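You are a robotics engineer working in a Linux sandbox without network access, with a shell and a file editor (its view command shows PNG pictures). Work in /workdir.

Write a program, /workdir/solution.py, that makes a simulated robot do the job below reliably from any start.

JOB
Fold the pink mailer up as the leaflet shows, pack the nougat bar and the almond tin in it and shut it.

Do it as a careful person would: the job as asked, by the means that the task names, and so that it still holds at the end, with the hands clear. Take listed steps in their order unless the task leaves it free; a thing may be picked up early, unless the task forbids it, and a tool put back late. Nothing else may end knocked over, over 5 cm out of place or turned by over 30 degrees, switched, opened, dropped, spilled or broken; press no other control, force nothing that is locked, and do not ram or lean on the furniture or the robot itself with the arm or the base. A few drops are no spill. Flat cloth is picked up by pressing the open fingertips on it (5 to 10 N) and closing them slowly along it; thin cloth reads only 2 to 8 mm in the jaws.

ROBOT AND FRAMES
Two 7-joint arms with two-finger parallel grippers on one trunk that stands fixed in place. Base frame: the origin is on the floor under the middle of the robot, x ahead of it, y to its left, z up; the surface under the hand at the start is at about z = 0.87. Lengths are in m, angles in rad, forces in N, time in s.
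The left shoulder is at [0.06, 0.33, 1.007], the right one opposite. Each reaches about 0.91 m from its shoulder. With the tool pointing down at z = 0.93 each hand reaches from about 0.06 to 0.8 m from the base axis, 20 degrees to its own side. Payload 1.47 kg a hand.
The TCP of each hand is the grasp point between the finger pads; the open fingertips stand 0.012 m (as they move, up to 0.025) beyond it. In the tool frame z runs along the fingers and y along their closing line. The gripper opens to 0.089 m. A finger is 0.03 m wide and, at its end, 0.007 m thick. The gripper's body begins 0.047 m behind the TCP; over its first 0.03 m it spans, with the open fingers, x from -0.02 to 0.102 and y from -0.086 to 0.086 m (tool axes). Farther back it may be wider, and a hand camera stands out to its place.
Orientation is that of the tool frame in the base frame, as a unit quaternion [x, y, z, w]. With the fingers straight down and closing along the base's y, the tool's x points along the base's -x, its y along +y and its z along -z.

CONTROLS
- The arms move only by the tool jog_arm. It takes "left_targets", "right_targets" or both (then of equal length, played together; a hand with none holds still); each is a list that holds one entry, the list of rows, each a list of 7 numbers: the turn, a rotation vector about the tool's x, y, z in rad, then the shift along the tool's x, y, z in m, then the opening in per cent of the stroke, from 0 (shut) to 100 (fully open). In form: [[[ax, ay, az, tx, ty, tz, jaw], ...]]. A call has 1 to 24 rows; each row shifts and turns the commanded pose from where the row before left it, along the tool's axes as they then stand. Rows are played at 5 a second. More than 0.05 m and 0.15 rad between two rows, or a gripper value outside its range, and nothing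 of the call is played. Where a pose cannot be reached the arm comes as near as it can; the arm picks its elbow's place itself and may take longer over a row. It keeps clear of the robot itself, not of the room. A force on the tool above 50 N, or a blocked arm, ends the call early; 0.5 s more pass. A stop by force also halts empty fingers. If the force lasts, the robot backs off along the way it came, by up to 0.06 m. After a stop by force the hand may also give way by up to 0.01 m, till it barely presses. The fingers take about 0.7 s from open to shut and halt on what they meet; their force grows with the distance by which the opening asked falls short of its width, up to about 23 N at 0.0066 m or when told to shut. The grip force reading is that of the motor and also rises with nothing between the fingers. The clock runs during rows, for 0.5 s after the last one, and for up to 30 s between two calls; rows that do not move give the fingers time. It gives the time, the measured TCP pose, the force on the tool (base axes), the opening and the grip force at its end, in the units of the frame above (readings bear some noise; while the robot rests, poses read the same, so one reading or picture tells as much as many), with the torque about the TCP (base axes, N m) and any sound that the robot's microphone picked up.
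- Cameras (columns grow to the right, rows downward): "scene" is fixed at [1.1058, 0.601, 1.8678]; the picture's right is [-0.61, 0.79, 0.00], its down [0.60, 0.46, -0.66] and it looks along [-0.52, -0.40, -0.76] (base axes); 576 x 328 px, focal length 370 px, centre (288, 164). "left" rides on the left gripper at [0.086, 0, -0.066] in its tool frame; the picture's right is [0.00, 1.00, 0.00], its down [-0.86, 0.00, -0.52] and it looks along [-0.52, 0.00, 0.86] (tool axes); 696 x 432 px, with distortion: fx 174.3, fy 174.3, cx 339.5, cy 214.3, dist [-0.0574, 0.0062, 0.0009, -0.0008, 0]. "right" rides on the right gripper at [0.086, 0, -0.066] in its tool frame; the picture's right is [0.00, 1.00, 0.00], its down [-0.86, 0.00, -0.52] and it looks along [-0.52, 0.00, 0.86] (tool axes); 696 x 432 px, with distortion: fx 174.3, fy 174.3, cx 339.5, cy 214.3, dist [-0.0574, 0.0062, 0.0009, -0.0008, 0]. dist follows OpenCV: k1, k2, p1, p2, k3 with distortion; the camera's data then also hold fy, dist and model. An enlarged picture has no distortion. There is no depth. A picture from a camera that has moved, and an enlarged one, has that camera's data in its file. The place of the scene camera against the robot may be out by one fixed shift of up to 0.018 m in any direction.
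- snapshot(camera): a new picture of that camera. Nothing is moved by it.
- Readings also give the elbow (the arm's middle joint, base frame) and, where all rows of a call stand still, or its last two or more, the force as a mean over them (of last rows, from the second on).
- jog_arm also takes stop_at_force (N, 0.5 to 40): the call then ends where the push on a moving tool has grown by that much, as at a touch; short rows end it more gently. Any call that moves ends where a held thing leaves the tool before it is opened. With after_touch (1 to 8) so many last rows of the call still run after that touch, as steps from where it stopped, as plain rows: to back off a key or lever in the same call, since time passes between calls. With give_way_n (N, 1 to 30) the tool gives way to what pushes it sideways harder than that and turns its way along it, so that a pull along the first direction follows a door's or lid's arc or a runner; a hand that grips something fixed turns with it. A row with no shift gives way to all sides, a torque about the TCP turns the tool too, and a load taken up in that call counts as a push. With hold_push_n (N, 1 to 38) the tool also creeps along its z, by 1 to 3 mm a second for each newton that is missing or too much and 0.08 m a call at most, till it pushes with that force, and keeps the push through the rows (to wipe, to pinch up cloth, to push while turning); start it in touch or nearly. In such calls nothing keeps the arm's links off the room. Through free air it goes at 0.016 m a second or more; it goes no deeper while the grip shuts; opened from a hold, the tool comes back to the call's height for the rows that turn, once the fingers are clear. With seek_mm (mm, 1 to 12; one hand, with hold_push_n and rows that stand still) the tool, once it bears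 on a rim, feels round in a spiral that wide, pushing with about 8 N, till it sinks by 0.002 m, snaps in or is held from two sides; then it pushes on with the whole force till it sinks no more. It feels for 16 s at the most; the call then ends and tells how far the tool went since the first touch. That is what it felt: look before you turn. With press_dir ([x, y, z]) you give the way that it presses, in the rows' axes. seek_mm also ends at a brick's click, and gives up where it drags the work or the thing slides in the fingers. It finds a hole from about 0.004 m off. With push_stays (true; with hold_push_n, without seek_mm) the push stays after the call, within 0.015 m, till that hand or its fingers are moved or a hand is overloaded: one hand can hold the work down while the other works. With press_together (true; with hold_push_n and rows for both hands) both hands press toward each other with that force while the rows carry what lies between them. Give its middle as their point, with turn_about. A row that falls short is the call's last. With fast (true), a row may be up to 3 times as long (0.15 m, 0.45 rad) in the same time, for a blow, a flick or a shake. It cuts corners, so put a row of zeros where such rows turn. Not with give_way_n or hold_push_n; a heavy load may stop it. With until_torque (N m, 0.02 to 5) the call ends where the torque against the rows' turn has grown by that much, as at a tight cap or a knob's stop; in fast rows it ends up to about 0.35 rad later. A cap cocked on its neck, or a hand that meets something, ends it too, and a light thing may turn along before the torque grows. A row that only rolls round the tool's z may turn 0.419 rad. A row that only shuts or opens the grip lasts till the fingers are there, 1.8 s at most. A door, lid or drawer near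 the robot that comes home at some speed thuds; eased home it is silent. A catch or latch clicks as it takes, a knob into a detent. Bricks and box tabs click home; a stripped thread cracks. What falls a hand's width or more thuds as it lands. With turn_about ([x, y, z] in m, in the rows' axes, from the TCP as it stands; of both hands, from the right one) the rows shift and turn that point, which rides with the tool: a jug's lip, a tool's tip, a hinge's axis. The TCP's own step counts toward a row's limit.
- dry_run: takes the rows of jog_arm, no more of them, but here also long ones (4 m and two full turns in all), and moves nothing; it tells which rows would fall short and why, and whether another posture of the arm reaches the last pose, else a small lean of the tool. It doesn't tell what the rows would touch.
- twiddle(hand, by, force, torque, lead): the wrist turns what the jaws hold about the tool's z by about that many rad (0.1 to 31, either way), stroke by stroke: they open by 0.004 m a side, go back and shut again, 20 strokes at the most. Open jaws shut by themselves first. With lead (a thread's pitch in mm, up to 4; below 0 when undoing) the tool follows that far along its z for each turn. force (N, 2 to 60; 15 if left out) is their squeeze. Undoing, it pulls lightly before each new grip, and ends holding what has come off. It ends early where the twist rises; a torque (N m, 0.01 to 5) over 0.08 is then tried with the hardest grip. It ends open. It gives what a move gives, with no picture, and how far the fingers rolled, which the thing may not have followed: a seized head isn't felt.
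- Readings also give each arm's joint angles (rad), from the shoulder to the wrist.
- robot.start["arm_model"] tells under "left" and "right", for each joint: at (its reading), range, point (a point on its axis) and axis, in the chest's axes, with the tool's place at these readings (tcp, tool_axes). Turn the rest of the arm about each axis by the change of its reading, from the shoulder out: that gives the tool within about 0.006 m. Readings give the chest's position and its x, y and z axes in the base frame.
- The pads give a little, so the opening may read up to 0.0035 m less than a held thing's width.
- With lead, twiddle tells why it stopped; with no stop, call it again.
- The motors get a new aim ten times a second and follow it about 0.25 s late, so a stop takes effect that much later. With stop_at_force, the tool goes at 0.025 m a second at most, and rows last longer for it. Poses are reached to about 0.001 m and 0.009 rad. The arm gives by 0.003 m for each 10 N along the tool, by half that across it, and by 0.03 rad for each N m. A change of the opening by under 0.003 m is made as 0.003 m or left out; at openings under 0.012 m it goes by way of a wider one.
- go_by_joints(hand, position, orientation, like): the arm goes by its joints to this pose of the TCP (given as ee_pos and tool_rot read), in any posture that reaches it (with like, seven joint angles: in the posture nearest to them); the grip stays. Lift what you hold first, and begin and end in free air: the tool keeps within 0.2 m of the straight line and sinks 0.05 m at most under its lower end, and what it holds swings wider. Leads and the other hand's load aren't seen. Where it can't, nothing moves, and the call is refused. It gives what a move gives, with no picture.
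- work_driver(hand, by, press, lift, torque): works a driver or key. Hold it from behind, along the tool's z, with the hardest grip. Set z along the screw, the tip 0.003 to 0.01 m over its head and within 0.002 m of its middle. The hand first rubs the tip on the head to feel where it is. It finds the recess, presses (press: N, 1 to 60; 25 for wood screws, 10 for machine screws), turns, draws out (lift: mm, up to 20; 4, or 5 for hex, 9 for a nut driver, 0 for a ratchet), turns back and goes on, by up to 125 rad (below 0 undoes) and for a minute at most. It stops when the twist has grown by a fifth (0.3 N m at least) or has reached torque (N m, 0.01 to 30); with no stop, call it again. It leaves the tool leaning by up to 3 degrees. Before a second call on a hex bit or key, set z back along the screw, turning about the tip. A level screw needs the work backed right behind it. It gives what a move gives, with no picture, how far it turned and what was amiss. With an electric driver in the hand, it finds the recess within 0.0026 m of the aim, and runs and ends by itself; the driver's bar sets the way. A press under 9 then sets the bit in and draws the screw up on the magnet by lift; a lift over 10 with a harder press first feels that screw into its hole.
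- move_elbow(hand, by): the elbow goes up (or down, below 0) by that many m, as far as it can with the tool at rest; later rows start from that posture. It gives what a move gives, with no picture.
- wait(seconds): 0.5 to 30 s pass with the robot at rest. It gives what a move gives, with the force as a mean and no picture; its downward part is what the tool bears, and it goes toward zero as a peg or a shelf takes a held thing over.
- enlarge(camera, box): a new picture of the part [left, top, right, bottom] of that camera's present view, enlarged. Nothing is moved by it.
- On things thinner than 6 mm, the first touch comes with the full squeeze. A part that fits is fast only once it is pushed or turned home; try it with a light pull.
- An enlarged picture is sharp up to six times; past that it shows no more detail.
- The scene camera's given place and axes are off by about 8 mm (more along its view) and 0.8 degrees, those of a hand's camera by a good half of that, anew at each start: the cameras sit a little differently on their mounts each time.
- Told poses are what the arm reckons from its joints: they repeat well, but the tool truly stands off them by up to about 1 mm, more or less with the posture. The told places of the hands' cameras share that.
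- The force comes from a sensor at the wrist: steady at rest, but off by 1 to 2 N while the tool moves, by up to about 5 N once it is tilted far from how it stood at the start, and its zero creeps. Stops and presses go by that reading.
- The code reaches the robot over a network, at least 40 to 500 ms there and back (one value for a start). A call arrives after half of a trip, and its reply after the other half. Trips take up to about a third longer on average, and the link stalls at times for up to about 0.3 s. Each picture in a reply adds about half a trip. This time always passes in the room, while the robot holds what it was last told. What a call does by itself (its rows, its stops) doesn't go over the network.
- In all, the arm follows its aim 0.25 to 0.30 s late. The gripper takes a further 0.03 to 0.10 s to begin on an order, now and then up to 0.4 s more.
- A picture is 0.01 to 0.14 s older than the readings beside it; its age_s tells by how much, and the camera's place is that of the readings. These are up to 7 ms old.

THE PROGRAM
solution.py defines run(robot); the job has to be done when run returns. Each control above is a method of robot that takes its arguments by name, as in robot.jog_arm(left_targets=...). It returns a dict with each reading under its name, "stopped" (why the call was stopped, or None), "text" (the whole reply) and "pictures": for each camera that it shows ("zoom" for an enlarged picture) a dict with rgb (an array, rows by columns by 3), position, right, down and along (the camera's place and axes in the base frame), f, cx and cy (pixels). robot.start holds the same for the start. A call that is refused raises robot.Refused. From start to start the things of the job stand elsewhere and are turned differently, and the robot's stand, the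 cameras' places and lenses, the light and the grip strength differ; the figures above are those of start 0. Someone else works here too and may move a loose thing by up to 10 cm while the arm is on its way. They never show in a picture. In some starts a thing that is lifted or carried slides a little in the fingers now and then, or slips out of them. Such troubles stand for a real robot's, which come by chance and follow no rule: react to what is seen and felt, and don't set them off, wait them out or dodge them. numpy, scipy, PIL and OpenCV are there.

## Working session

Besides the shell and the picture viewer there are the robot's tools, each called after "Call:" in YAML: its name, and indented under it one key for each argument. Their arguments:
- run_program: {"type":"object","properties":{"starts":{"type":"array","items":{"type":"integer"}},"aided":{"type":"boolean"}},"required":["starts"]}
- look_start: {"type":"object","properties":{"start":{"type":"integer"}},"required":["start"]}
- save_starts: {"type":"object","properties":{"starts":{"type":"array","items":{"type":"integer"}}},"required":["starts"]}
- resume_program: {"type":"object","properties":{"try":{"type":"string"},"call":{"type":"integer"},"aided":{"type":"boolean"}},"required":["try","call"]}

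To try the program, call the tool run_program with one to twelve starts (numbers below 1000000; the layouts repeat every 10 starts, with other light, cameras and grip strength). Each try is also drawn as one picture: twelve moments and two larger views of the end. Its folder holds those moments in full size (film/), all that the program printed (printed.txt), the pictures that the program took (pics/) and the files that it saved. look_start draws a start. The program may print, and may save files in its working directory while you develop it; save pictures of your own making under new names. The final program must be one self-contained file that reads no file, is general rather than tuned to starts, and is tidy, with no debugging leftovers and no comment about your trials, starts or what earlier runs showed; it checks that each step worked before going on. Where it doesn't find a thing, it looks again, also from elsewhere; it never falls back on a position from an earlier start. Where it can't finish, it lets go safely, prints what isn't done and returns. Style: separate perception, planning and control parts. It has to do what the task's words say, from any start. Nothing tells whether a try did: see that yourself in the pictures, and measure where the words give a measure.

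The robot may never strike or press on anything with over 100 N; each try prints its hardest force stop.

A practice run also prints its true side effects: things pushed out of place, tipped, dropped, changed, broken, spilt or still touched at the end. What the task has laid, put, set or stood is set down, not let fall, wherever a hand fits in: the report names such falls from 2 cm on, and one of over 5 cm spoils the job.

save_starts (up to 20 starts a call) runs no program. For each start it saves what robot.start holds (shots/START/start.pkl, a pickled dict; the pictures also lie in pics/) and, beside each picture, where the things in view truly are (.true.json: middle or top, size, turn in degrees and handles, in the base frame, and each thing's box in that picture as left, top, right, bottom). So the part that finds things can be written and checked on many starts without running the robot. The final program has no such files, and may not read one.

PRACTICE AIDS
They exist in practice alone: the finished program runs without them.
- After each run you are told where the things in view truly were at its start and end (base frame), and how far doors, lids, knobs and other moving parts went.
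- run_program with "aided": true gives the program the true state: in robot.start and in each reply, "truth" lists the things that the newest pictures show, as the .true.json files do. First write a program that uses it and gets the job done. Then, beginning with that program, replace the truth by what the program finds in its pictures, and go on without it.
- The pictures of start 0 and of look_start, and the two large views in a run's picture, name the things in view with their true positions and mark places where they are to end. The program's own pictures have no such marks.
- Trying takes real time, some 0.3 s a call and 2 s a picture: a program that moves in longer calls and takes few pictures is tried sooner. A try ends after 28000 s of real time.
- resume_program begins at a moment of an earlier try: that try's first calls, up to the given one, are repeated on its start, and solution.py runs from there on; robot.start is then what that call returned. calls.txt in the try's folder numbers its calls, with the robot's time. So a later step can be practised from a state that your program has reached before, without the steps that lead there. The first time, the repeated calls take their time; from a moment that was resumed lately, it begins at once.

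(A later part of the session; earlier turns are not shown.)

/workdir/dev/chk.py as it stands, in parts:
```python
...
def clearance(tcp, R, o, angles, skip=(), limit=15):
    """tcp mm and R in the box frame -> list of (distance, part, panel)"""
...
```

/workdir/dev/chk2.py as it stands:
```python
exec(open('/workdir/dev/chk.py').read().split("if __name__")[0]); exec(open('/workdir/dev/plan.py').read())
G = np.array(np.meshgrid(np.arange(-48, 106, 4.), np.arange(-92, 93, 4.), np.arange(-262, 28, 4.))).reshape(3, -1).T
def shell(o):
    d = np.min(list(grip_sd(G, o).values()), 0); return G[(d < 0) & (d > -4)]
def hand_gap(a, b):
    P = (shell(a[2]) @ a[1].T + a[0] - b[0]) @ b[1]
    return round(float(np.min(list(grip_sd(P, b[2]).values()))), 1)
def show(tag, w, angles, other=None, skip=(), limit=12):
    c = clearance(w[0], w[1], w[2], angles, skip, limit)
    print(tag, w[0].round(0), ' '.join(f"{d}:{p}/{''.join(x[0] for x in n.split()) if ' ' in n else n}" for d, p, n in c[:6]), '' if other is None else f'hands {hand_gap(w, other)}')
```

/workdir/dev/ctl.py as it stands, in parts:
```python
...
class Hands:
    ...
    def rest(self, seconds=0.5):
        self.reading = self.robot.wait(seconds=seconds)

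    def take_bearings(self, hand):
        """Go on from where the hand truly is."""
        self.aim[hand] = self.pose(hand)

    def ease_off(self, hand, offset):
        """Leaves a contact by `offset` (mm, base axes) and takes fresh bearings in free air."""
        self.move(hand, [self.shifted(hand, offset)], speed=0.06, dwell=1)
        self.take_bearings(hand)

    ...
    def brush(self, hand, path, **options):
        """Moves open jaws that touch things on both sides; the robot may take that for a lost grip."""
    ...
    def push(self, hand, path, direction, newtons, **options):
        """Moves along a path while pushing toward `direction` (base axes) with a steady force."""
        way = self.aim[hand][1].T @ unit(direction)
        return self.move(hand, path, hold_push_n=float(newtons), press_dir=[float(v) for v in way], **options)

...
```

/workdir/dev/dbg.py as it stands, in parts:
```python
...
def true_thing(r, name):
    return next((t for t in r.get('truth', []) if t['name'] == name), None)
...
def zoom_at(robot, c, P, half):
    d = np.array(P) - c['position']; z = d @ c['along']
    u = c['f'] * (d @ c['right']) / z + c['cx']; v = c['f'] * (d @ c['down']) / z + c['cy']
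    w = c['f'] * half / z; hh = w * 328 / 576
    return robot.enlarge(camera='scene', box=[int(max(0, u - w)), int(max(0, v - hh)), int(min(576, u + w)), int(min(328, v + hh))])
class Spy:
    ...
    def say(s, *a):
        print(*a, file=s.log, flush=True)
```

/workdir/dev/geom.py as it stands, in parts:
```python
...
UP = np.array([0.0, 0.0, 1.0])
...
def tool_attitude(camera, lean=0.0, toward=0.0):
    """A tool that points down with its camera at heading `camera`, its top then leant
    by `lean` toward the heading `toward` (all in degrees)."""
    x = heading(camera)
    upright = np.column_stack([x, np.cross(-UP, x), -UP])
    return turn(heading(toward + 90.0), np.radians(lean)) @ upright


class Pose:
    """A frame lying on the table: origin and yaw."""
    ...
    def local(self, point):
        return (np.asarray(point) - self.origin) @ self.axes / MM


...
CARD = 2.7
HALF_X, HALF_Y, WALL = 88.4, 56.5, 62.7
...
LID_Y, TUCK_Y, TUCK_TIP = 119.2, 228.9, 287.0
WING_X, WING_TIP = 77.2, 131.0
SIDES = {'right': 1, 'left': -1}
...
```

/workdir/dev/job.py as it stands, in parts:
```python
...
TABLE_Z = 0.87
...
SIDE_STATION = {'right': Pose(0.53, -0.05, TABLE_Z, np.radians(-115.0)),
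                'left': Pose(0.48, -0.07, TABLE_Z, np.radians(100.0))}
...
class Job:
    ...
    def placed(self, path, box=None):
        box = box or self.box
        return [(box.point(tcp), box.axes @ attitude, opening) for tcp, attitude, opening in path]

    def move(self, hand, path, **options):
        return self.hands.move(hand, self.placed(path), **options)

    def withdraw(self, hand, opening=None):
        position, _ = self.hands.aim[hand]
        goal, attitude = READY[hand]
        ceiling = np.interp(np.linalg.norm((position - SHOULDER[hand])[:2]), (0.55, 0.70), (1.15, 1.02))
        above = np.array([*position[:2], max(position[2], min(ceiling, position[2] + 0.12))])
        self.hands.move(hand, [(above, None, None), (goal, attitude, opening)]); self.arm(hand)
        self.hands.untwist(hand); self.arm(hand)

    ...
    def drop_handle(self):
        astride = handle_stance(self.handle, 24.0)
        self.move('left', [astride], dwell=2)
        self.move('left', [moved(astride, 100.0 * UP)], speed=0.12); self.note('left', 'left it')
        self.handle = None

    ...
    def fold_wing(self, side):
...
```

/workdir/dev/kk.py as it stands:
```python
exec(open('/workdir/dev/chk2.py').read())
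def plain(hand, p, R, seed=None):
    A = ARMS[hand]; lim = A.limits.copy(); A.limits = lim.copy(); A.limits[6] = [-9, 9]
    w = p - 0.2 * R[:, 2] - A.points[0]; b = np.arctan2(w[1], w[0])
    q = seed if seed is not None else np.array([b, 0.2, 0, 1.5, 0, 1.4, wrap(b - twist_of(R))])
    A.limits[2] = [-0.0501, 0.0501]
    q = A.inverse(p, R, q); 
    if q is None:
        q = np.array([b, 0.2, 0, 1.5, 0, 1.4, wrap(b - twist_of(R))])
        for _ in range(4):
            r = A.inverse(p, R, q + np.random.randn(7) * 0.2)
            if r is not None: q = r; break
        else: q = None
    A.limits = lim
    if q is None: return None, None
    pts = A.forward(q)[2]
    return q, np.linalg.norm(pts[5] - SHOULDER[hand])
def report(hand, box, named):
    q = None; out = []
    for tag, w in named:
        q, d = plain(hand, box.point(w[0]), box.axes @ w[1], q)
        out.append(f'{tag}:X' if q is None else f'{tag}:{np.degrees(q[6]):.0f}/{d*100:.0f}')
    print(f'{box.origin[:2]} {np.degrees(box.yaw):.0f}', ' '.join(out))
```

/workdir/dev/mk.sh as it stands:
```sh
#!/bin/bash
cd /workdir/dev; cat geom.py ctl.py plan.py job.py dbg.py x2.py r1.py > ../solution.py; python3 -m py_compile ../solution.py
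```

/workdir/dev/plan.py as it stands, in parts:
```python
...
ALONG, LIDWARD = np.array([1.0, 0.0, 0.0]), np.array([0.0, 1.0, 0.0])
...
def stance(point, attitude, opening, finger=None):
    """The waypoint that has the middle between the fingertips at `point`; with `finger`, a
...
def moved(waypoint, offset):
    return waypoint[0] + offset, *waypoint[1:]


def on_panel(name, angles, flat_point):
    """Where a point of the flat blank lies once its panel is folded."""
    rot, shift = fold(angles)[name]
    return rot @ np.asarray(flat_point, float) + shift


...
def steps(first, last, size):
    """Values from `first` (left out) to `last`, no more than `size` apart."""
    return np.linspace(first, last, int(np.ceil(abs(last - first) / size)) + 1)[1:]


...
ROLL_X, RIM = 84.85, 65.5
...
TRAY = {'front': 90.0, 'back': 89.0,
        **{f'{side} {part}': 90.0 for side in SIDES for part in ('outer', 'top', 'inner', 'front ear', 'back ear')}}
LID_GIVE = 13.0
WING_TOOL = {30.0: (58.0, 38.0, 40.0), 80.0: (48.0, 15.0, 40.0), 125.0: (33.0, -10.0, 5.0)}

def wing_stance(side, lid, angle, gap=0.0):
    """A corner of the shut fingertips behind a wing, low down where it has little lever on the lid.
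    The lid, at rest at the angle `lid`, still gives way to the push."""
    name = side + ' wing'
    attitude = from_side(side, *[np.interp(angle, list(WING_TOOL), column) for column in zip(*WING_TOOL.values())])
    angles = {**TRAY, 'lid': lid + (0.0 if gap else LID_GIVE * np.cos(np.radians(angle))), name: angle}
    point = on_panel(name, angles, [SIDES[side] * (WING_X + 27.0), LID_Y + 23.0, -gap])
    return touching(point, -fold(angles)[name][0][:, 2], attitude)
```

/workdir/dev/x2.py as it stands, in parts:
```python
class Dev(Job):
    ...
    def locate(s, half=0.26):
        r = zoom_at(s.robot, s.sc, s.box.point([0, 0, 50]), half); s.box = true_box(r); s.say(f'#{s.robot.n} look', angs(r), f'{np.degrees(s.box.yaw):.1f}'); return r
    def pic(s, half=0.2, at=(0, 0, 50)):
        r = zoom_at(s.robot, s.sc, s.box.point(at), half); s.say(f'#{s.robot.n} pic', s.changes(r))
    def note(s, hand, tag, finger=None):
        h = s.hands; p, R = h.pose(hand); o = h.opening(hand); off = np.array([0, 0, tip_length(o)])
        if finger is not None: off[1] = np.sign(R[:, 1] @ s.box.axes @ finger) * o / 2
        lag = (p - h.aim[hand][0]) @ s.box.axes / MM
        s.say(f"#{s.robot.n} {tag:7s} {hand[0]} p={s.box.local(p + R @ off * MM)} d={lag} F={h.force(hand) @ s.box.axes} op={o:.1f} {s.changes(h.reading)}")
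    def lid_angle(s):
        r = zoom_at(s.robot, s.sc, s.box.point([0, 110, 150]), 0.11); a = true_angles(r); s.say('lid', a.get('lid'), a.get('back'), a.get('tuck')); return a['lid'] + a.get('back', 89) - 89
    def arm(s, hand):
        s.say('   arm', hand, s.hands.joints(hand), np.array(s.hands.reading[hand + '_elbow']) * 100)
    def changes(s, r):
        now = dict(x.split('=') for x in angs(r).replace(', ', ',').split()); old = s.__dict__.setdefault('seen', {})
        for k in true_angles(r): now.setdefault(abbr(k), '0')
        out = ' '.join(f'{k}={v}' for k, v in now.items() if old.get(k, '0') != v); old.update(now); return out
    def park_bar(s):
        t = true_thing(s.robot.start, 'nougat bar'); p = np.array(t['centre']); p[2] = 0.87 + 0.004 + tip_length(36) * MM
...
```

```bash
cd /workdir/dev
python3 - <<'E'
s=open('plan.py').read()
s=s.replace("LID_GIVE = 13.0\n","LID_GIVE = {0.0: 6.0, 35.0: 18.0, 100.0: 16.0, 135.0: 5.0, 156.0: -5.0}\n")
s=s.replace("    angles = {**TRAY, 'lid': lid + (0.0 if gap else LID_GIVE * np.cos(np.radians(angle))), name: angle}\n    point = on_panel(name, angles, [SIDES[side] * (WING_X + 27.0), LID_Y + 23.0, -gap])",
"    angles = {**TRAY, 'lid': lid + (0.0 if gap else np.interp(angle, list(LID_GIVE), list(LID_GIVE.values()))), name: angle}\n    point = on_panel(name, angles, [SIDES[side] * (WING_X + 28.0), LID_Y + 24.0, -gap])")
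s+='''

# --- packing: the bar goes along the front wall, the tin behind it

GRIP_HEIGHT = 4.0
BAR_WIDTH, TIN_WIDTH = 36.0, 55.0
BAR_SET_Y, BAR_Y, TIN_Y = -3.0, -29.0, 22.0


def setting_stance(y, camera, opening, height=0.0):
    return stance([0.0, y, CARD + GRIP_HEIGHT + height], tool_attitude(camera), opening)


def drawing_stance(inner_y, height=0.0):
    """One pad just outside the front wall, the other inside the box at `inner_y`."""
    outer_y = -HALF_Y - 4.0
    return setting_stance((inner_y + outer_y) / 2.0, 180.0, inner_y - outer_y, 4.0 + height)


# --- the tuck flap and the lid

LID_X = -28.0
LID_LENGTH = TUCK_Y - LID_Y
PIN_LEAN = 14.0


def pin_stance():
    """Both open fingertips on the outer edge of the right side wall, clear of the lid."""
    attitude = tool_attitude(0.0, PIN_LEAN, 0.0)
    return stance(np.array([HALF_X + CARD / 2.0, 0.0, RIM]) + 11.5 * attitude[:, 0], attitude, 60.0)


def from_front(lean):
    return tool_attitude(180.0, lean, -90.0)


def tuck_stance(lid, tuck, opening, depth=28.0):
    """Astride the tuck flap, with the fingertips `depth` in from its free edge."""
    point = on_panel('tuck', {**TRAY, 'lid': lid, 'tuck': tuck}, [LID_X, TUCK_TIP - depth, CARD / 2.0])
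    return stance(point, from_front(TRAY['back'] - 90.0 + lid + tuck), opening)


def lid_point(lid, inset):
    return on_panel('lid', {**TRAY, 'lid': lid}, [LID_X, TUCK_Y - inset, 0.0])


def closing_stance(lid, inset, lean, opening):
    """The back finger on the lid, `inset` from the tuck flap's crease."""
    return stance(lid_point(lid, inset), from_front(lean), opening, LIDWARD)


def tucking_stance(lid, tuck):
    """The back finger on the lid and the front one holding the tuck flap bent in."""
    chord = lid_point(lid, 36.0) - on_panel('tuck', {**TRAY, 'lid': lid, 'tuck': tuck}, [LID_X, TUCK_Y + 35.0, 0.0])
    return closing_stance(lid, 36.0, np.degrees(np.arctan2(chord[2], chord[1])), np.linalg.norm(chord))


def closing_path(lid):
    """From behind the open lid to where the tuck flap's edge is about to enter the box."""
    swing = [closing_stance(angle, np.interp(angle, (-20.0, 30.0), (26.0, 36.0)), np.interp(angle, (-30.0, 30.0), (-38.0, -16.0)), 76.0)
             for angle in steps(lid - 12.0, 28.0, 8.0)]
    return swing + [tucking_stance(*angles) for angles in ((36.0, 72.0), (42.0, 88.0), (47.0, 103.0), (52.0, 116.0))]


ENTERING = ((56.0, 117.0), (60.0, 116.0), (63.0, 115.0), (66.0, 112.0))
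'''
open('plan.py','w').write(s)
E
cat > t2.py <<'E'
exec(open('/workdir/dev/kk.py').read())
A={**TRAY,'lid':-35,'tuck':17,'right wing':88,'left wing':88}
box=Pose(.48,-.07,.87,np.radians(100))
for tag,w in (('bar',setting_stance(BAR_SET_Y,180,36)),('rel',setting_stance(BAR_SET_Y,180,44)),('up',setting_stance(BAR_SET_Y,180,44,70)),('draw0',drawing_stance(24,65)),('draw',drawing_stance(24,30)),('draw',drawing_stance(24)),('draw2',drawing_stance(-11)),('tin',setting_stance(TIN_Y,-90,55)),('tin',setting_stance(TIN_Y,-90,66)),('tin',setting_stance(TIN_Y,-90,66,60))): show(tag,w,A)
P=pin_stance(); show('pin',P,A); report('left',box,[('pin',P),('hi',moved(P,80*UP)),('tin',setting_stance(TIN_Y,-90,66,100))])
L=[]
for lid,t in ((-35,17),(-50,60),(-62,112),(-45,67)):
    w=tuck_stance(lid,t,2.7); show(f'tuck{t}',w,{**A,'lid':lid,'tuck':t},P); L.append((f't{t}',w))
L.append(('th',tuck_stance(-35,17,60,-25)))
path=closing_path(-37); n=len(path)
ang=[(a,67) for a in steps(-49,28,8)]+[(36,72),(42,88),(47,103),(52,116)]+list(ENTERING)
path+= [tucking_stance(*a) for a in ENTERING]
path+=[closing_stance(66,36,15,52),closing_stance(66,36,0,64),closing_stance(80,36,0,64),closing_stance(90,36,0,64)]; ang+=[(66,100),(66,100),(80,92),(90,90)]
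for w,(lid,t) in zip(path,ang):
    AA={**A,'lid':max(lid,-37),'tuck':t}; show(f'c{lid:.0f},{t} o={w[2]:.0f} lean={np.degrees(np.arcsin(w[1][1,2])):.0f}',w,AA,P,limit=9); L.append((f'c{lid:.0f}',w))
    c=clearance(*P,AA,limit=6); c=[x for x in c if x[2] in ('lid','tuck','right wing')]
    if c: print('     pin:',c[:2])
report('right',box,L)
E
timeout 570 python3 t2.py
```

```text
bar [ 0. -3. 31.] -0.9:link/lid 3.8:link/front 4.0:pad/floor 5.1:link/back 6.7:pad/table 12.0:fing/floor 
rel [ 0. -3. 30.] -2.3:link/lid 1.7:link/front 3.8:link/back 4.0:pad/floor 6.7:pad/table 12.0:fing/floor 
up [  0.  -3. 100.]  
draw0 [  0. -18.  90.] 11.0:pad/front 
draw [  0. -18.  55.] 2.6:pad/front 8.6:fing/front 
draw [  0. -18.  25.] 0.2:link/front 2.6:pad/front 3.4:link/back 3.4:link/lid 6.8:body/front 8.0:pad/floor 
draw2 [  0. -36.  34.] 2.6:pad/front 4.9:link/front 8.0:pad/floor 8.6:fing/front 10.7:pad/table 
tin [ 0. 22. 29.] 4.0:pad/floor 6.7:pad/table 12.0:fing/floor 
tin [ 0. 22. 26.] 4.0:pad/floor 6.7:pad/table 12.0:fing/floor 
tin [ 0. 22. 86.]  
pin [106.  -0.  83.] 0.3:pad/ro 0.3:pad/rt 3.4:pad/ri 4.0:pad/rbe 4.3:pad/rfe 9.3:fing/ro 
[ 0.48 -0.07] 100 pin:-236/42 hi:-233/46 tin:-305/54
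tuck17 [-28. 140. 205.] -0.0:pad/tuck 6.0:fing/tuck hands 132.2
tuck60 [-28. 134. 187.] -0.0:pad/tuck 6.0:fing/tuck hands 111.9
tuck112 [-28. 114. 150.] -0.0:pad/tuck 6.0:fing/tuck hands 73.8
tuck67 [-28. 117. 191.] -0.0:pad/tuck 6.0:fing/tuck hands 100.5
c-41,67 o=76 lean=-38 [-28.  95. 162.] 6.3:pad/lid 6.3:pad/tuck hands 104.7
c-34,67 o=76 lean=-38 [-28.  87. 169.] 0.0:pad/lid 1.5:pad/tuck 6.5:fing/lid 7.5:fing/tuck hands 102.6
c-26,67 o=76 lean=-36 [-28.  76. 174.] 0.0:pad/lid 4.3:pad/tuck 7.3:fing/lid hands 100.8
c-18,67 o=76 lean=-34 [-28.  64. 177.] 0.1:pad/lid 6.5:pad/tuck 7.8:fing/lid hands 99.4
c-10,67 o=76 lean=-31 [-28.  51. 178.] 0.2:pad/lid 6.1:pad/tuck 8.3:fing/lid hands 98.8
c-3,67 o=76 lean=-28 [-28.  39. 177.] 0.2:pad/lid 3.3:pad/tuck 8.8:fing/lid hands 96.3
c5,67 o=76 lean=-25 [-28.  26. 174.] 0.2:pad/lid 0.6:pad/tuck 6.6:fing/tuck hands 94.0
c13,67 o=76 lean=-22 [-28.  15. 170.] -1.7:pad/tuck 0.2:pad/lid 4.3:fing/tuck hands 88.9
c20,67 o=76 lean=-20 [-28.   4. 165.] -3.7:pad/tuck 0.1:pad/lid 2.3:fing/tuck hands 84.0
     pin: [(6.0, 'pad', 'right wing')]
c28,67 o=76 lean=-17 [-28.  -6. 158.] -4.2:pad/tuck 0.3:pad/lid 3.0:fing/tuck hands 80.0
c36,72 o=59 lean=-20 [-28.  -4. 155.] 0.3:pad/tuck 0.5:pad/lid hands 79.3
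c42,88 o=53 lean=-6 [-28. -14. 145.] 0.3:pad/tuck 0.5:pad/lid hands 76.9
c47,103 o=46 lean=7 [-28. -20. 137.] 0.3:pad/tuck 0.5:pad/lid hands 75.4
c52,116 o=40 lean=18 [-28. -25. 128.] 0.3:pad/tuck 0.5:pad/lid hands 76.8
     pin: [(5.0, 'pad', 'right wing')]
c56,117.0 o=39 lean=22 [-28. -29. 122.] 0.3:pad/tuck 0.5:pad/lid hands 79.1
     pin: [(5.1, 'pad', 'right wing')]
c60,116.0 o=40 lean=26 [-28. -33. 116.] 0.3:pad/tuck 0.5:pad/lid hands 81.8
     pin: [(5.3, 'pad', 'right wing')]
c63,115.0 o=40 lean=28 [-28. -36. 111.] 0.3:pad/tuck 0.5:pad/lid hands 82.5
     pin: [(5.4, 'pad', 'right wing')]
c66,112.0 o=42 lean=30 [-28. -39. 107.] 0.3:pad/tuck 0.5:pad/lid 8.8:pad/front hands 83.6
     pin: [(5.6, 'pad', 'right wing')]
c66,100 o=52 lean=15 [-28. -40. 111.] 0.5:pad/lid 8.0:pad/tuck hands 77.1
     pin: [(5.6, 'pad', 'right wing')]
c66,100 o=64 lean=0 [-28. -41. 117.] 0.5:pad/lid hands 71.6
     pin: [(5.6, 'pad', 'right wing')]
c80,92 o=64 lean=0 [-28. -46. 100.] 0.3:pad/lid hands 69.2
c90,90 o=64 lean=0 [-28. -48.  87.] 0.0:pad/lid 8.1:fing/lid hands 69.0
[ 0.48 -0.07] 100 t17:125/35 t60:113/44 t112:107/55 t67:110/50 th:126/38 c-41:140/27 c-34:139/28 c-26:136/30 c-18:131/32 c-10:128/34 c-3:124/36 c5:121/37 c13:119/39 c20:116/41 c28:114/42 c36:116/41 c42:110/47 c47:107/52 c52:105/57 c56:105/58 c60:105/60 c63:104/61 c66:104/61 c66:105/56 c66:107/50 c80:107/50 c90:107/49
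```

```bash
cd /workdir/dev; cat >> job.py <<'E'

    def hover(self, hand, path):
        """Comes to rest in free air, and takes bearings there."""
        self.move(hand, path, dwell=1)
        self.hands.take_bearings(hand)

    def pick(self, hand, place, camera, width):
        spot = Pose(*place[:2], TABLE_Z, 0.0)

        def at(height, opening):
            return self.placed([stance([0.0, 0.0, GRIP_HEIGHT + height], tool_attitude(camera), opening)], spot)

        self.hands.move(hand, at(100.0, width + 26.0), dwell=1)
        self.hands.take_bearings(hand)
        self.hands.move(hand, at(0.0, width + 26.0), speed=0.1)
        self.hands.move(hand, at(0.0, width + 8.0) + at(0.0, width - 4.0), dwell=3); self.note(hand, 'grip')
        self.hands.move(hand, at(100.0, width - 4.0), speed=0.15)

    def set_down(self, hand, y, camera, width):
        held = setting_stance(y, camera, width)[:2] + (None,)
        self.hover(hand, [moved(held, 100.0 * UP - 70.0 * LIDWARD), moved(held, 85.0 * UP)])
        self.move(hand, [moved(held, 8.0 * UP)], speed=0.08)
        self.move(hand, [moved(held, 0.5 * UP)], speed=0.02, dwell=1); self.note(hand, 'set')
        self.move(hand, [setting_stance(y, camera, width + 8.0, 0.5)], dwell=3); self.note(hand, 'open')
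        self.move(hand, [setting_stance(y, camera, width + 8.0, 75.0)], speed=0.08)

    def pack_bar(self):
        place, yaw = self.find('nougat bar')
        self.pick('right', place, yaw, BAR_WIDTH)
        self.set_down('right', BAR_SET_Y, 180.0, BAR_WIDTH)
        wide = BAR_SET_Y + BAR_WIDTH / 2.0 + 8.0
        self.move('right', [drawing_stance(wide, 70.0)], dwell=2)
        self.move('right', [drawing_stance(wide)], speed=0.06); self.note('right', 'astride')
        self.move('right', [drawing_stance(y) for y in steps(wide, BAR_Y + BAR_WIDTH / 2.0, 4.0)], dwell=2); self.note('right', 'drawn')
        self.move('right', [drawing_stance(BAR_Y + BAR_WIDTH / 2.0 + 6.0)], dwell=1)
        self.move('right', [drawing_stance(BAR_Y + BAR_WIDTH / 2.0 + 6.0, 90.0)], speed=0.08)

    def pack_tin(self):
        place, _ = self.find('almond tin')
        self.pick('left', place, 0.0, TIN_WIDTH)
        self.set_down('left', TIN_Y, -90.0, TIN_WIDTH)

    def pin(self):
        contact = pin_stance()
        inward = -np.cos(np.radians(11.0)) * UP - np.sin(np.radians(11.0)) * ALONG
        self.hover('left', [moved(contact, -70.0 * inward - 40.0 * LIDWARD), moved(contact, -25.0 * inward)])
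        self.move('left', [moved(contact, -3.0 * inward)], speed=0.05)
        self.hands.push('left', [(None, None, None)], self.box.axes @ inward, 22.0, dwell=10, push_stays=True); self.note('left', 'pinned')

    def crease_tuck(self):
        lid, tuck = self.lid_angle(), 17.0
        self.hover('right', [moved(tuck_stance(lid, tuck, 60.0, -30.0), -100.0 * ALONG), tuck_stance(lid, tuck, 60.0, -30.0)])
        self.move('right', [tuck_stance(lid, tuck, 60.0)], speed=0.08)
        self.move('right', [tuck_stance(lid, tuck, opening) for opening in (45.0, 30.0, 16.0, 0.0)], dwell=3); self.note('right', 'pinch')
        for a, b in ((17, 50), (50, 85), (85, 116)):
            self.move('right', [tuck_stance(np.interp(angle, (tuck, 116.0), (lid, -62.0)), angle, 0.0) for angle in steps(a, b, 8.0)], speed=0.06, dwell=1); self.note('right', f't{b}')
        self.hands.rest(6.0); self.note('left', 'pin'); self.pic(0.2, (0, 70, 100))
        self.move('right', [tuck_stance(np.interp(angle, (68.0, 116.0), (-40.0, -62.0)), angle, 0.0) for angle in steps(116.0, 68.0, 8.0)], speed=0.06); self.note('right', 'back')
        self.move('right', [tuck_stance(-40.0, 68.0, 50.0)], dwell=3)
        self.move('right', [tuck_stance(-40.0, 68.0, 50.0, -25.0)], speed=0.08); self.note('right', 'free')

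    def shut_lid(self):
        lid = self.lid_angle()
        path = closing_path(lid)
        above = moved(path[0], -90.0 * path[0][1][:, 2])
        self.hover('right', [closing_stance(-40.0, -75.0, 0.0, 76.0), above])
        self.move('right', path[:1], speed=0.08); self.note('right', 'behind')
        self.move('right', path[1:-4], speed=0.08, dwell=1); self.note('right', 'swung')
        for waypoint in path[-4:] + [tucking_stance(*angles) for angles in ENTERING]:
            self.hands.brush('right', self.placed([waypoint]), speed=0.03, dwell=1); self.note('right', 'v')
        self.pic(0.13, (0, -30, 60))
        self.hands.brush('right', self.placed([closing_stance(66.0, 36.0, 15.0, 52.0), closing_stance(66.0, 36.0, 0.0, 64.0)]), speed=0.03, dwell=1); self.note('right', 'let')
        for angle in (74.0, 82.0, 90.0, 94.0):
            self.move('right', [closing_stance(angle, 36.0, 0.0, 64.0)], speed=0.03, dwell=1); self.note('right', f'l{angle}')
        self.hands.rest(3.0)
        self.move('right', [moved(closing_stance(90.0, 36.0, 0.0, 64.0), 60.0 * UP)], speed=0.03); self.note('right', 'up')
E
python3 - <<'E'
s=open('x2.py').read()
a=s.index("    def lid_angle(s):"); b=s.index("    def arm(s")
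s=s[:a]+'''    def lid_angle(s):
        r = zoom_at(s.robot, s.sc, s.box.point([0, 80, 130]), 0.25); s.say('lid', s.changes(r), s.seen.get('lid'), s.seen.get('tuck')); return float(s.seen.get('lid', -35))
    def find(s, name):
        r = s.robot.snapshot(camera='scene'); t = true_thing(r, name); return np.array(t['centre']), t['yaw']
    def items(s):
        r = s.robot.snapshot(camera='scene')
        for n in ('nougat bar', 'almond tin'):
            t = true_thing(r, n); s.say(n, t and (s.box.local(t['centre']), t['yaw'] - np.degrees(s.box.yaw)))
'''+s[b:]
open('x2.py','w').write(s)
E
cat > r1.py <<'E'
START_NO = 5
def run(robot):
    e = Dev(robot); h = e.hands; h.jaw.update(left=0, right=0); e.box = SIDE_STATION['left']; e.handle = 'left'
    try:
        e.locate(); e.fold_wing('left'); e.withdraw('right'); e.drop_handle(); e.withdraw('left'); e.locate()
        e.pack_bar(); e.withdraw('right'); e.locate(); e.items(); e.pack_tin(); e.withdraw('left'); e.locate(); e.items()
        e.pin(); e.crease_tuck(); e.shut_lid(); e.withdraw('right'); h.ease_off('left', 60 * UP); e.withdraw('left'); h.rest(10); e.locate(0.15)
    except Trouble as t: e.say('TROUBLE', t); e.arm('left'); e.arm('right'); e.pic(0.4)
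E
./mk.sh; tail -3 ../runs/033_start5/calls.txt
```

```text
206 494.4 s jog_arm
207 496.8 s jog_arm
208 496.9 s enlarge
```

Call:
resume_program:
  try: "033_start5"
  call: 207
  aided: true

```text
start 5: the program ran to its end; ended at 651 s after 88 calls; force stops 0; side effects: gift mailer lid is still touched; gift mailer right side is still touched; gift mailer right roll is still touched; gift mailer flap is still touched; picture: runs/034_start5/film.png
truly, at the start (base frame, m): pink mailer middle [0.554, 0.05, 0.871], turned 154.0 degrees; nougat bar middle [0.573, -0.273, 0.879], turned -9.0 degrees; pink mailer inside top [0.552, 0.047, 0.873], turned 154.0 degrees; almond tin middle [0.632, 0.357, 0.88], turned 90.0 degrees; mailer leaflet middle [0.422, 0.569, 1.003], turned 81.0 degrees; pink mailer right lid wing middle [0.387, -0.063, 0.871], turned to 0.0 degrees (shut 90.0, open 0.0); pink mailer lid middle [0.478, -0.107, 0.871], turned to 0.0 degrees (shut 90.0, open 0.0); pink mailer tuck flap middle [0.442, -0.181, 0.871], turned to 0.0 degrees (shut 90.0, open 0.0); pink mailer right back ear middle [0.417, 0.02, 0.871], turned to 0.0 degrees (shut 90.0, open 0.0); pink mailer back wall middle [0.515, -0.029, 0.871], turned to -0.0 degrees (shut 90.0, open 0.0); pink mailer left lid wing middle [0.568, -0.151, 0.871], turned to 0.0 degrees (shut 90.0, open 0.0); pink mailer right outer wall middle [0.446, 0.103, 0.871], turned to 0.0 degrees (shut 90.0, open 0.0); pink mailer right wall top middle [0.415, 0.118, 0.871], turned to -0.0 degrees (shut 90.0, open 0.0); pink mailer right inner wall middle [0.384, 0.133, 0.871], turned to -0.0 degrees (shut 90.0, open 0.0); pink mailer left back ear middle [0.615, -0.076, 0.871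], turned to 0.0 degrees (shut 90.0, open 0.0); pink mailer right front ear middle [0.493, 0.176, 0.871], turned to 0.0 degrees (shut 90.0, open 0.0)
truly, at the end (base frame, m): pink mailer middle [0.471, -0.074, 0.871], turned 94.0 degrees; nougat bar middle [0.5, -0.073, 0.882], turned -86.0 degrees; pink mailer inside top [0.467, -0.074, 0.873], turned 94.0 degrees; almond tin middle [0.45, -0.077, 0.883], turned 94.0 degrees; pink mailer tuck flap middle [0.542, -0.069, 0.97], turned to -36.3 degrees (shut 90.0, open 0.0); pink mailer right wall top middle [0.465, 0.01, 0.934], turned to 92.8 degrees (shut 90.0, open 0.0); pink mailer right lid wing middle [0.466, 0.003, 0.92], turned to 89.1 degrees (shut 90.0, open 0.0); pink mailer right outer wall middle [0.465, 0.014, 0.903], turned to 90.4 degrees (shut 90.0, open 0.0); pink mailer right inner wall middle [0.466, 0.007, 0.903], turned to 86.5 degrees (shut 90.0, open 0.0); pink mailer right front ear middle [0.497, 0.012, 0.902], turned to 90.7 degrees (shut 90.0, open 0.0); pink mailer right back ear middle [0.433, 0.008, 0.902], turned to 90.0 degrees (shut 90.0, open 0.0); pink mailer front wall middle [0.527, -0.07, 0.903], turned to 90.0 degrees (shut 90.0, open 0.0); pink mailer lid middle [0.468, -0.074, 0.943], turned to 82.5 degrees (shut 90.0, open 0.0); pink mailer left wall top middle [0.477, -0.159, 0.934], turned to 92.8 degrees (shut 90.0, open 0.0); pink mailer left lid wing middle [0.477, -0.15, 0.92], turned to 91.4 degrees (shut 90.0, open 0.0); pink mailer left inner wall middle [0.477, -0.155, 0.903], turned to 86.5 degrees (shut 90.0, open 0.0)
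truly, parts that move: pink mailer right lid wing turns from 90 (shut) to 0 (open) degrees: 0 at the start, 0 to 148.9 on the way, 89.1 at the end; pink mailer lid turns from 90 (shut) to 0 (open) degrees: 0 at the start, -62.2 to 91.5 on the way, 82.5 at the end; pink mailer tuck flap turns from 90 (shut) to 0 (open) degrees: 0 at the start, -46.2 to 116.3 on the way, -36.3 at the end; pink mailer right back ear turns from 90 (shut) to 0 (open) degrees: 0 at the start, 0 to 91.1 on the way, 90 at the end; pink mailer back wall turns from 90 (shut) to 0 (open) degrees: -0 at the start, -0 to 91.2 on the way, 91.2 at the end; pink mailer left lid wing turns from 90 (shut) to 0 (open) degrees: 0 at the start, 0 to 155.6 on the way, 91.4 at the end; pink mailer right outer wall turns from 90 (shut) to 0 (open) degrees: 0 at the start, 0 to 90.5 on the way, 90.4 at the end; pink mailer right wall top turns from 90 (shut) to 0 (open) degrees: -0 at the start, -0 to 93 on the way, 92.8 at the end
```

```bash
cd /workdir; d=$(ls -d runs/*|tail -1); echo $d; cat $d/log.txt | cut -c1-200 | sed 's/box=.*//' | grep -v '   arm' | head -90; ls $d/pics | grep png | tr '\n' ' '
```

```text
runs/034_start5
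#1 look back=89 front=90 LFE=90 LI=86 LO=90 LT=93 RBE=90 RFE=90 RI=86 RO=90 RT=93 RW=87 
lid back=89 front=90 LFE=90 LI=86 LO=90 LT=93 RBE=90 RFE=90 RI=86 RO=90 RT=93 RW=87 
#5 w20     r p=[-104.6   71.3   76.8] d=[ 0.2  0.  -0.1] F=[-0.7  1.6 -0.2] op=0.0 back=91 front=91 LW=6 lid=-26 
#6 w45     r p=[-103.4   55.9   80.2] d=[0.  0.2 0.2] F=[-0.7  3.1  0.3] op=0.0 LW=19 lid=-11 
#7 w70     r p=[-98.5  47.4  82. ] d=[-1.1 -0.1 -0.2] F=[-2.2  3.3  0.3] op=0.0 LW=42 
#8 w100    r p=[-83.7  45.2  85.8] d=[-1.8 -0.6 -0.1] F=[-3.2  2.   0.3] op=0.0 LW=89 lid=-4 
#9 w130    r p=[-65.7  32.8  91.5] d=[-1.5 -0.8 -0.1] F=[-3.1  0.2  0.2] op=0.0 front=90 LW=122 lid=-20 
#10 w156    r p=[-52.6  46.8  90. ] d=[-0.7 -0.8  1. ] F=[-2.1 -0.8  1. ] op=0.0 back=89 LW=155 lid=-29 
#11 held    r p=[-52.4  46.9  89.6] d=[-0.5 -0.8  0.6] F=[-1.4 -0.7  2. ] op=0.0 LW=156
#12 pic 
#13 off     r p=[-97.3  46.8  81.4] d=[ 0.1 -0.7 -0.9] F=[-0.1  0.1  0.5] op=0.0 LW=92 lid=-26 
#17 left it l p=[ 51.9 -56.6 130.8] d=[-0.1 -0.  -1.2] F=[ 0.8 -0.  -0.6] op=24.0 tuck=17 
#19 look back=89 front=90 LT=93 LW=92 lid=-26 RBE=90 RFE=90 RI=86 RO=90 RT=93 RW=87 tuck=17 
#23 grip    r p=[-490.3  -83.     4.4] d=[0.  0.2 0.2] F=[-0.3  0.3 -0.3] op=34.4 
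#27 set     r p=[ 0.1 -3.2  7.5] d=[-0.  -0.2  0.4] F=[-0.2  0.1 -0.1] op=34.4 
#28 open    r p=[ 0.2 -3.2  8. ] d=[ 0.  -0.4  0.8] F=[ 0.1 -0.5  2. ] op=44.0 
#31 astride r p=[ -0.5 -19.1  10.9] d=[-0.6 -0.4  0.3] F=[-0.3  0.1  0.5] op=83.2 
#32 drawn   r p=[ -0.1 -36.4  10.7] d=[-0.1 -0.7  0. ] F=[-0.2  0.4  0.5] op=49.6 
#37 look back=89 front=90 LT=93 LW=92 lid=-26 RBE=90 RFE=90 RI=86 RO=90 RT=93 RW=87 tuck=17 
nougat bar (array([ -1.1, -28.8,  12. ]), np.float64(-179.75473418105258))
almond tin (array([ 397.3, -214.6,   10. ]), np.float64(-8.754734181052598))
#42 grip    l p=[ 397.  -215.2    4.5] d=[-0.4 -0.5 -0.1] F=[ 0.4  0.3 -1.1] op=54.4 
#46 set     l p=[-0.4 21.3  6.7] d=[-0.4 -0.6 -0.4] F=[ 0.5  0.4 -1.1] op=54.4 
#47 open    l p=[-0.5 21.6  6.7] d=[-0.5 -0.5 -0.6] F=[ 0.6  0.1 -0.5] op=63.2 
#50 look back=89 front=90 LT=93 LW=92 lid=-26 RBE=90 RFE=90 RI=86 RO=90 RT=93 RW=87 tuck=17 
nougat bar (array([ -1.1, -28.8,  12. ]), np.float64(-179.75473418105258))
almond tin (array([-0.4, 21.7, 13. ]), np.float64(0.24526581894740218))
#54 pinned  l p=[98.1 -1.4 61.9] d=[0. 0. 0.] F=[ 6.4  3.9 16.9] op=62.4 RFE=91 
lid  -26 17
#58 pinch   r p=[-27.6 112.3 192.2] d=[ 0.3 -0.2  1. ] F=[0.1 0.6 2.1] op=2.8 lid=-27 RBE=91 
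#59 t50     r p=[-27.8 120.4 180. ] d=[ 0.2 -0.3  1.5] F=[-0.  -0.2  3.6] op=2.8 lid=-38 tuck=49
#60 t85     r p=[-28.2 127.  157. ] d=[-0.  -0.2  0.1] F=[-0.4  0.7  3.6] op=3.2 lid=-52 tuck=86
#61 t116    r p=[-28.3 130.9 131.6] d=[-0.2 -0.5 -0.1] F=[-0.8  0.2  3.6] op=3.2 back=88 lid=-62 tuck=116
#62 pin     l p=[97.2 -1.4 61.8] d=[-0.9  0.  -0.1] F=[ 7.2  4.1 20.7] op=62.4 
#63 pic 
#64 back    r p=[-28.  116.1 173.3] d=[-0.   0.2 -0.1] F=[-1.9  1.1  2.1] op=3.2 back=89 lid=-41 tuck=69
#66 free    r p=[-27.9  92.  220.4] d=[ 0.   0.2 -0.5] F=[-0.1  0.   0.4] op=50.0 lid=-33 tuck=67
lid  -33 67
#69 behind  r p=[-27.7  81.3 151.5] d=[ 0.3  0.3 -0.5] F=[-0.3  0.1  0.6] op=76.0 lid=-34 tuck=56
#70 swung   r p=[-27.7 -10.4 144.8] d=[0.3 0.4 2.5] F=[-0.2  1.2  6.1] op=78.4 back=91 lid=21 tuck=51 
#71 v       r p=[-27.7  -8.2 146.5] d=[0.3 0.9 6.8] F=[-0.2  4.6 14.7] op=78.4 lid=19
#72 v       r p=[-28.1 -13.9 134.9] d=[-0.1  1.1  7. ] F=[-0.1  3.7 15.1] op=74.0 lid=24 tuck=63
#73 v       r p=[-28.1 -15.5 125.3] d=[-0.1  1.9  7.1] F=[-0.2  4.  13.6] op=69.6 lid=28 tuck=74
#74 v       r p=[-28.1 -16.9 116.4] d=[-0.2  1.7  6.7] F=[ 0.5  2.5 12.8] op=66.0 lid=32 RW=88 tuck=82
#75 v       r p=[-28.4 -19.8 111.3] d=[-0.4  1.5  7.1] F=[ 1.2  2.  15. ] op=65.2 lid=36 tuck=83
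#76 v       r p=[-28.2 -22.3 106.7] d=[-0.2  1.7  8.1] F=[ 0.2  0.2 16.1] op=65.2 lid=40 RW=89
#77 v       r p=[-28.3 -24.4 103. ] d=[-0.3  1.6  8.7] F=[ 1.1 -0.3 16.6] op=65.6 lid=42
#78 v       r p=[-28.4 -26.7  99.7] d=[-0.4  1.7  9.7] F=[ 2.5 -3.6 19.2] op=66.0 lid=45 tuck=81
#79 pic 
#81 let     r p=[-28.5 -42.3 112.4] d=[-0.6 -2.1 10.4] F=[ 0.5 -4.7 18.1] op=82.8 lid=49 tuck=37
#82 l74.0   r p=[-28.4 -47.7 103.5] d=[-0.5 -3.4 10.1] F=[-0.3 -6.7 15.2] op=85.6 lid=61 tuck=22
#83 l82.0   r p=[-29.1 -48.8  79.4] d=[-1.1 -1.8  2.5] F=[-1.3 -3.4  2.9] op=64.0 LW=91 lid=84 RBE=90 RI=87 tuck=-34 
#84 l90.0   r p=[-29.2 -49.   69.9] d=[-1.2 -0.9  3.3] F=[-1.6 -3.   3.3] op=64.0 lid=89 RI=86 tuck=-42
#85 l94.0   r p=[-29.2 -49.4  65.2] d=[-1.2 -1.3  3.6] F=[-1.6 -3.   4.1] op=64.4 lid=92 tuck=-46
TROUBLE stopped in row 3 (right hand): the held thing left the tool; the commanded pose is now the measured one
#88 pic lid=83 tuck=-36
256_zoom.png 257_zoom.png 268_zoom.png 275_zoom.png 276_scene.png 294_zoom.png 295_scene.png 296_scene.png 307_zoom.png 308_scene.png 312_zoom.png 320_zoom.png 325_zoom.png 337_zoom.png 347_zoom.png 
```

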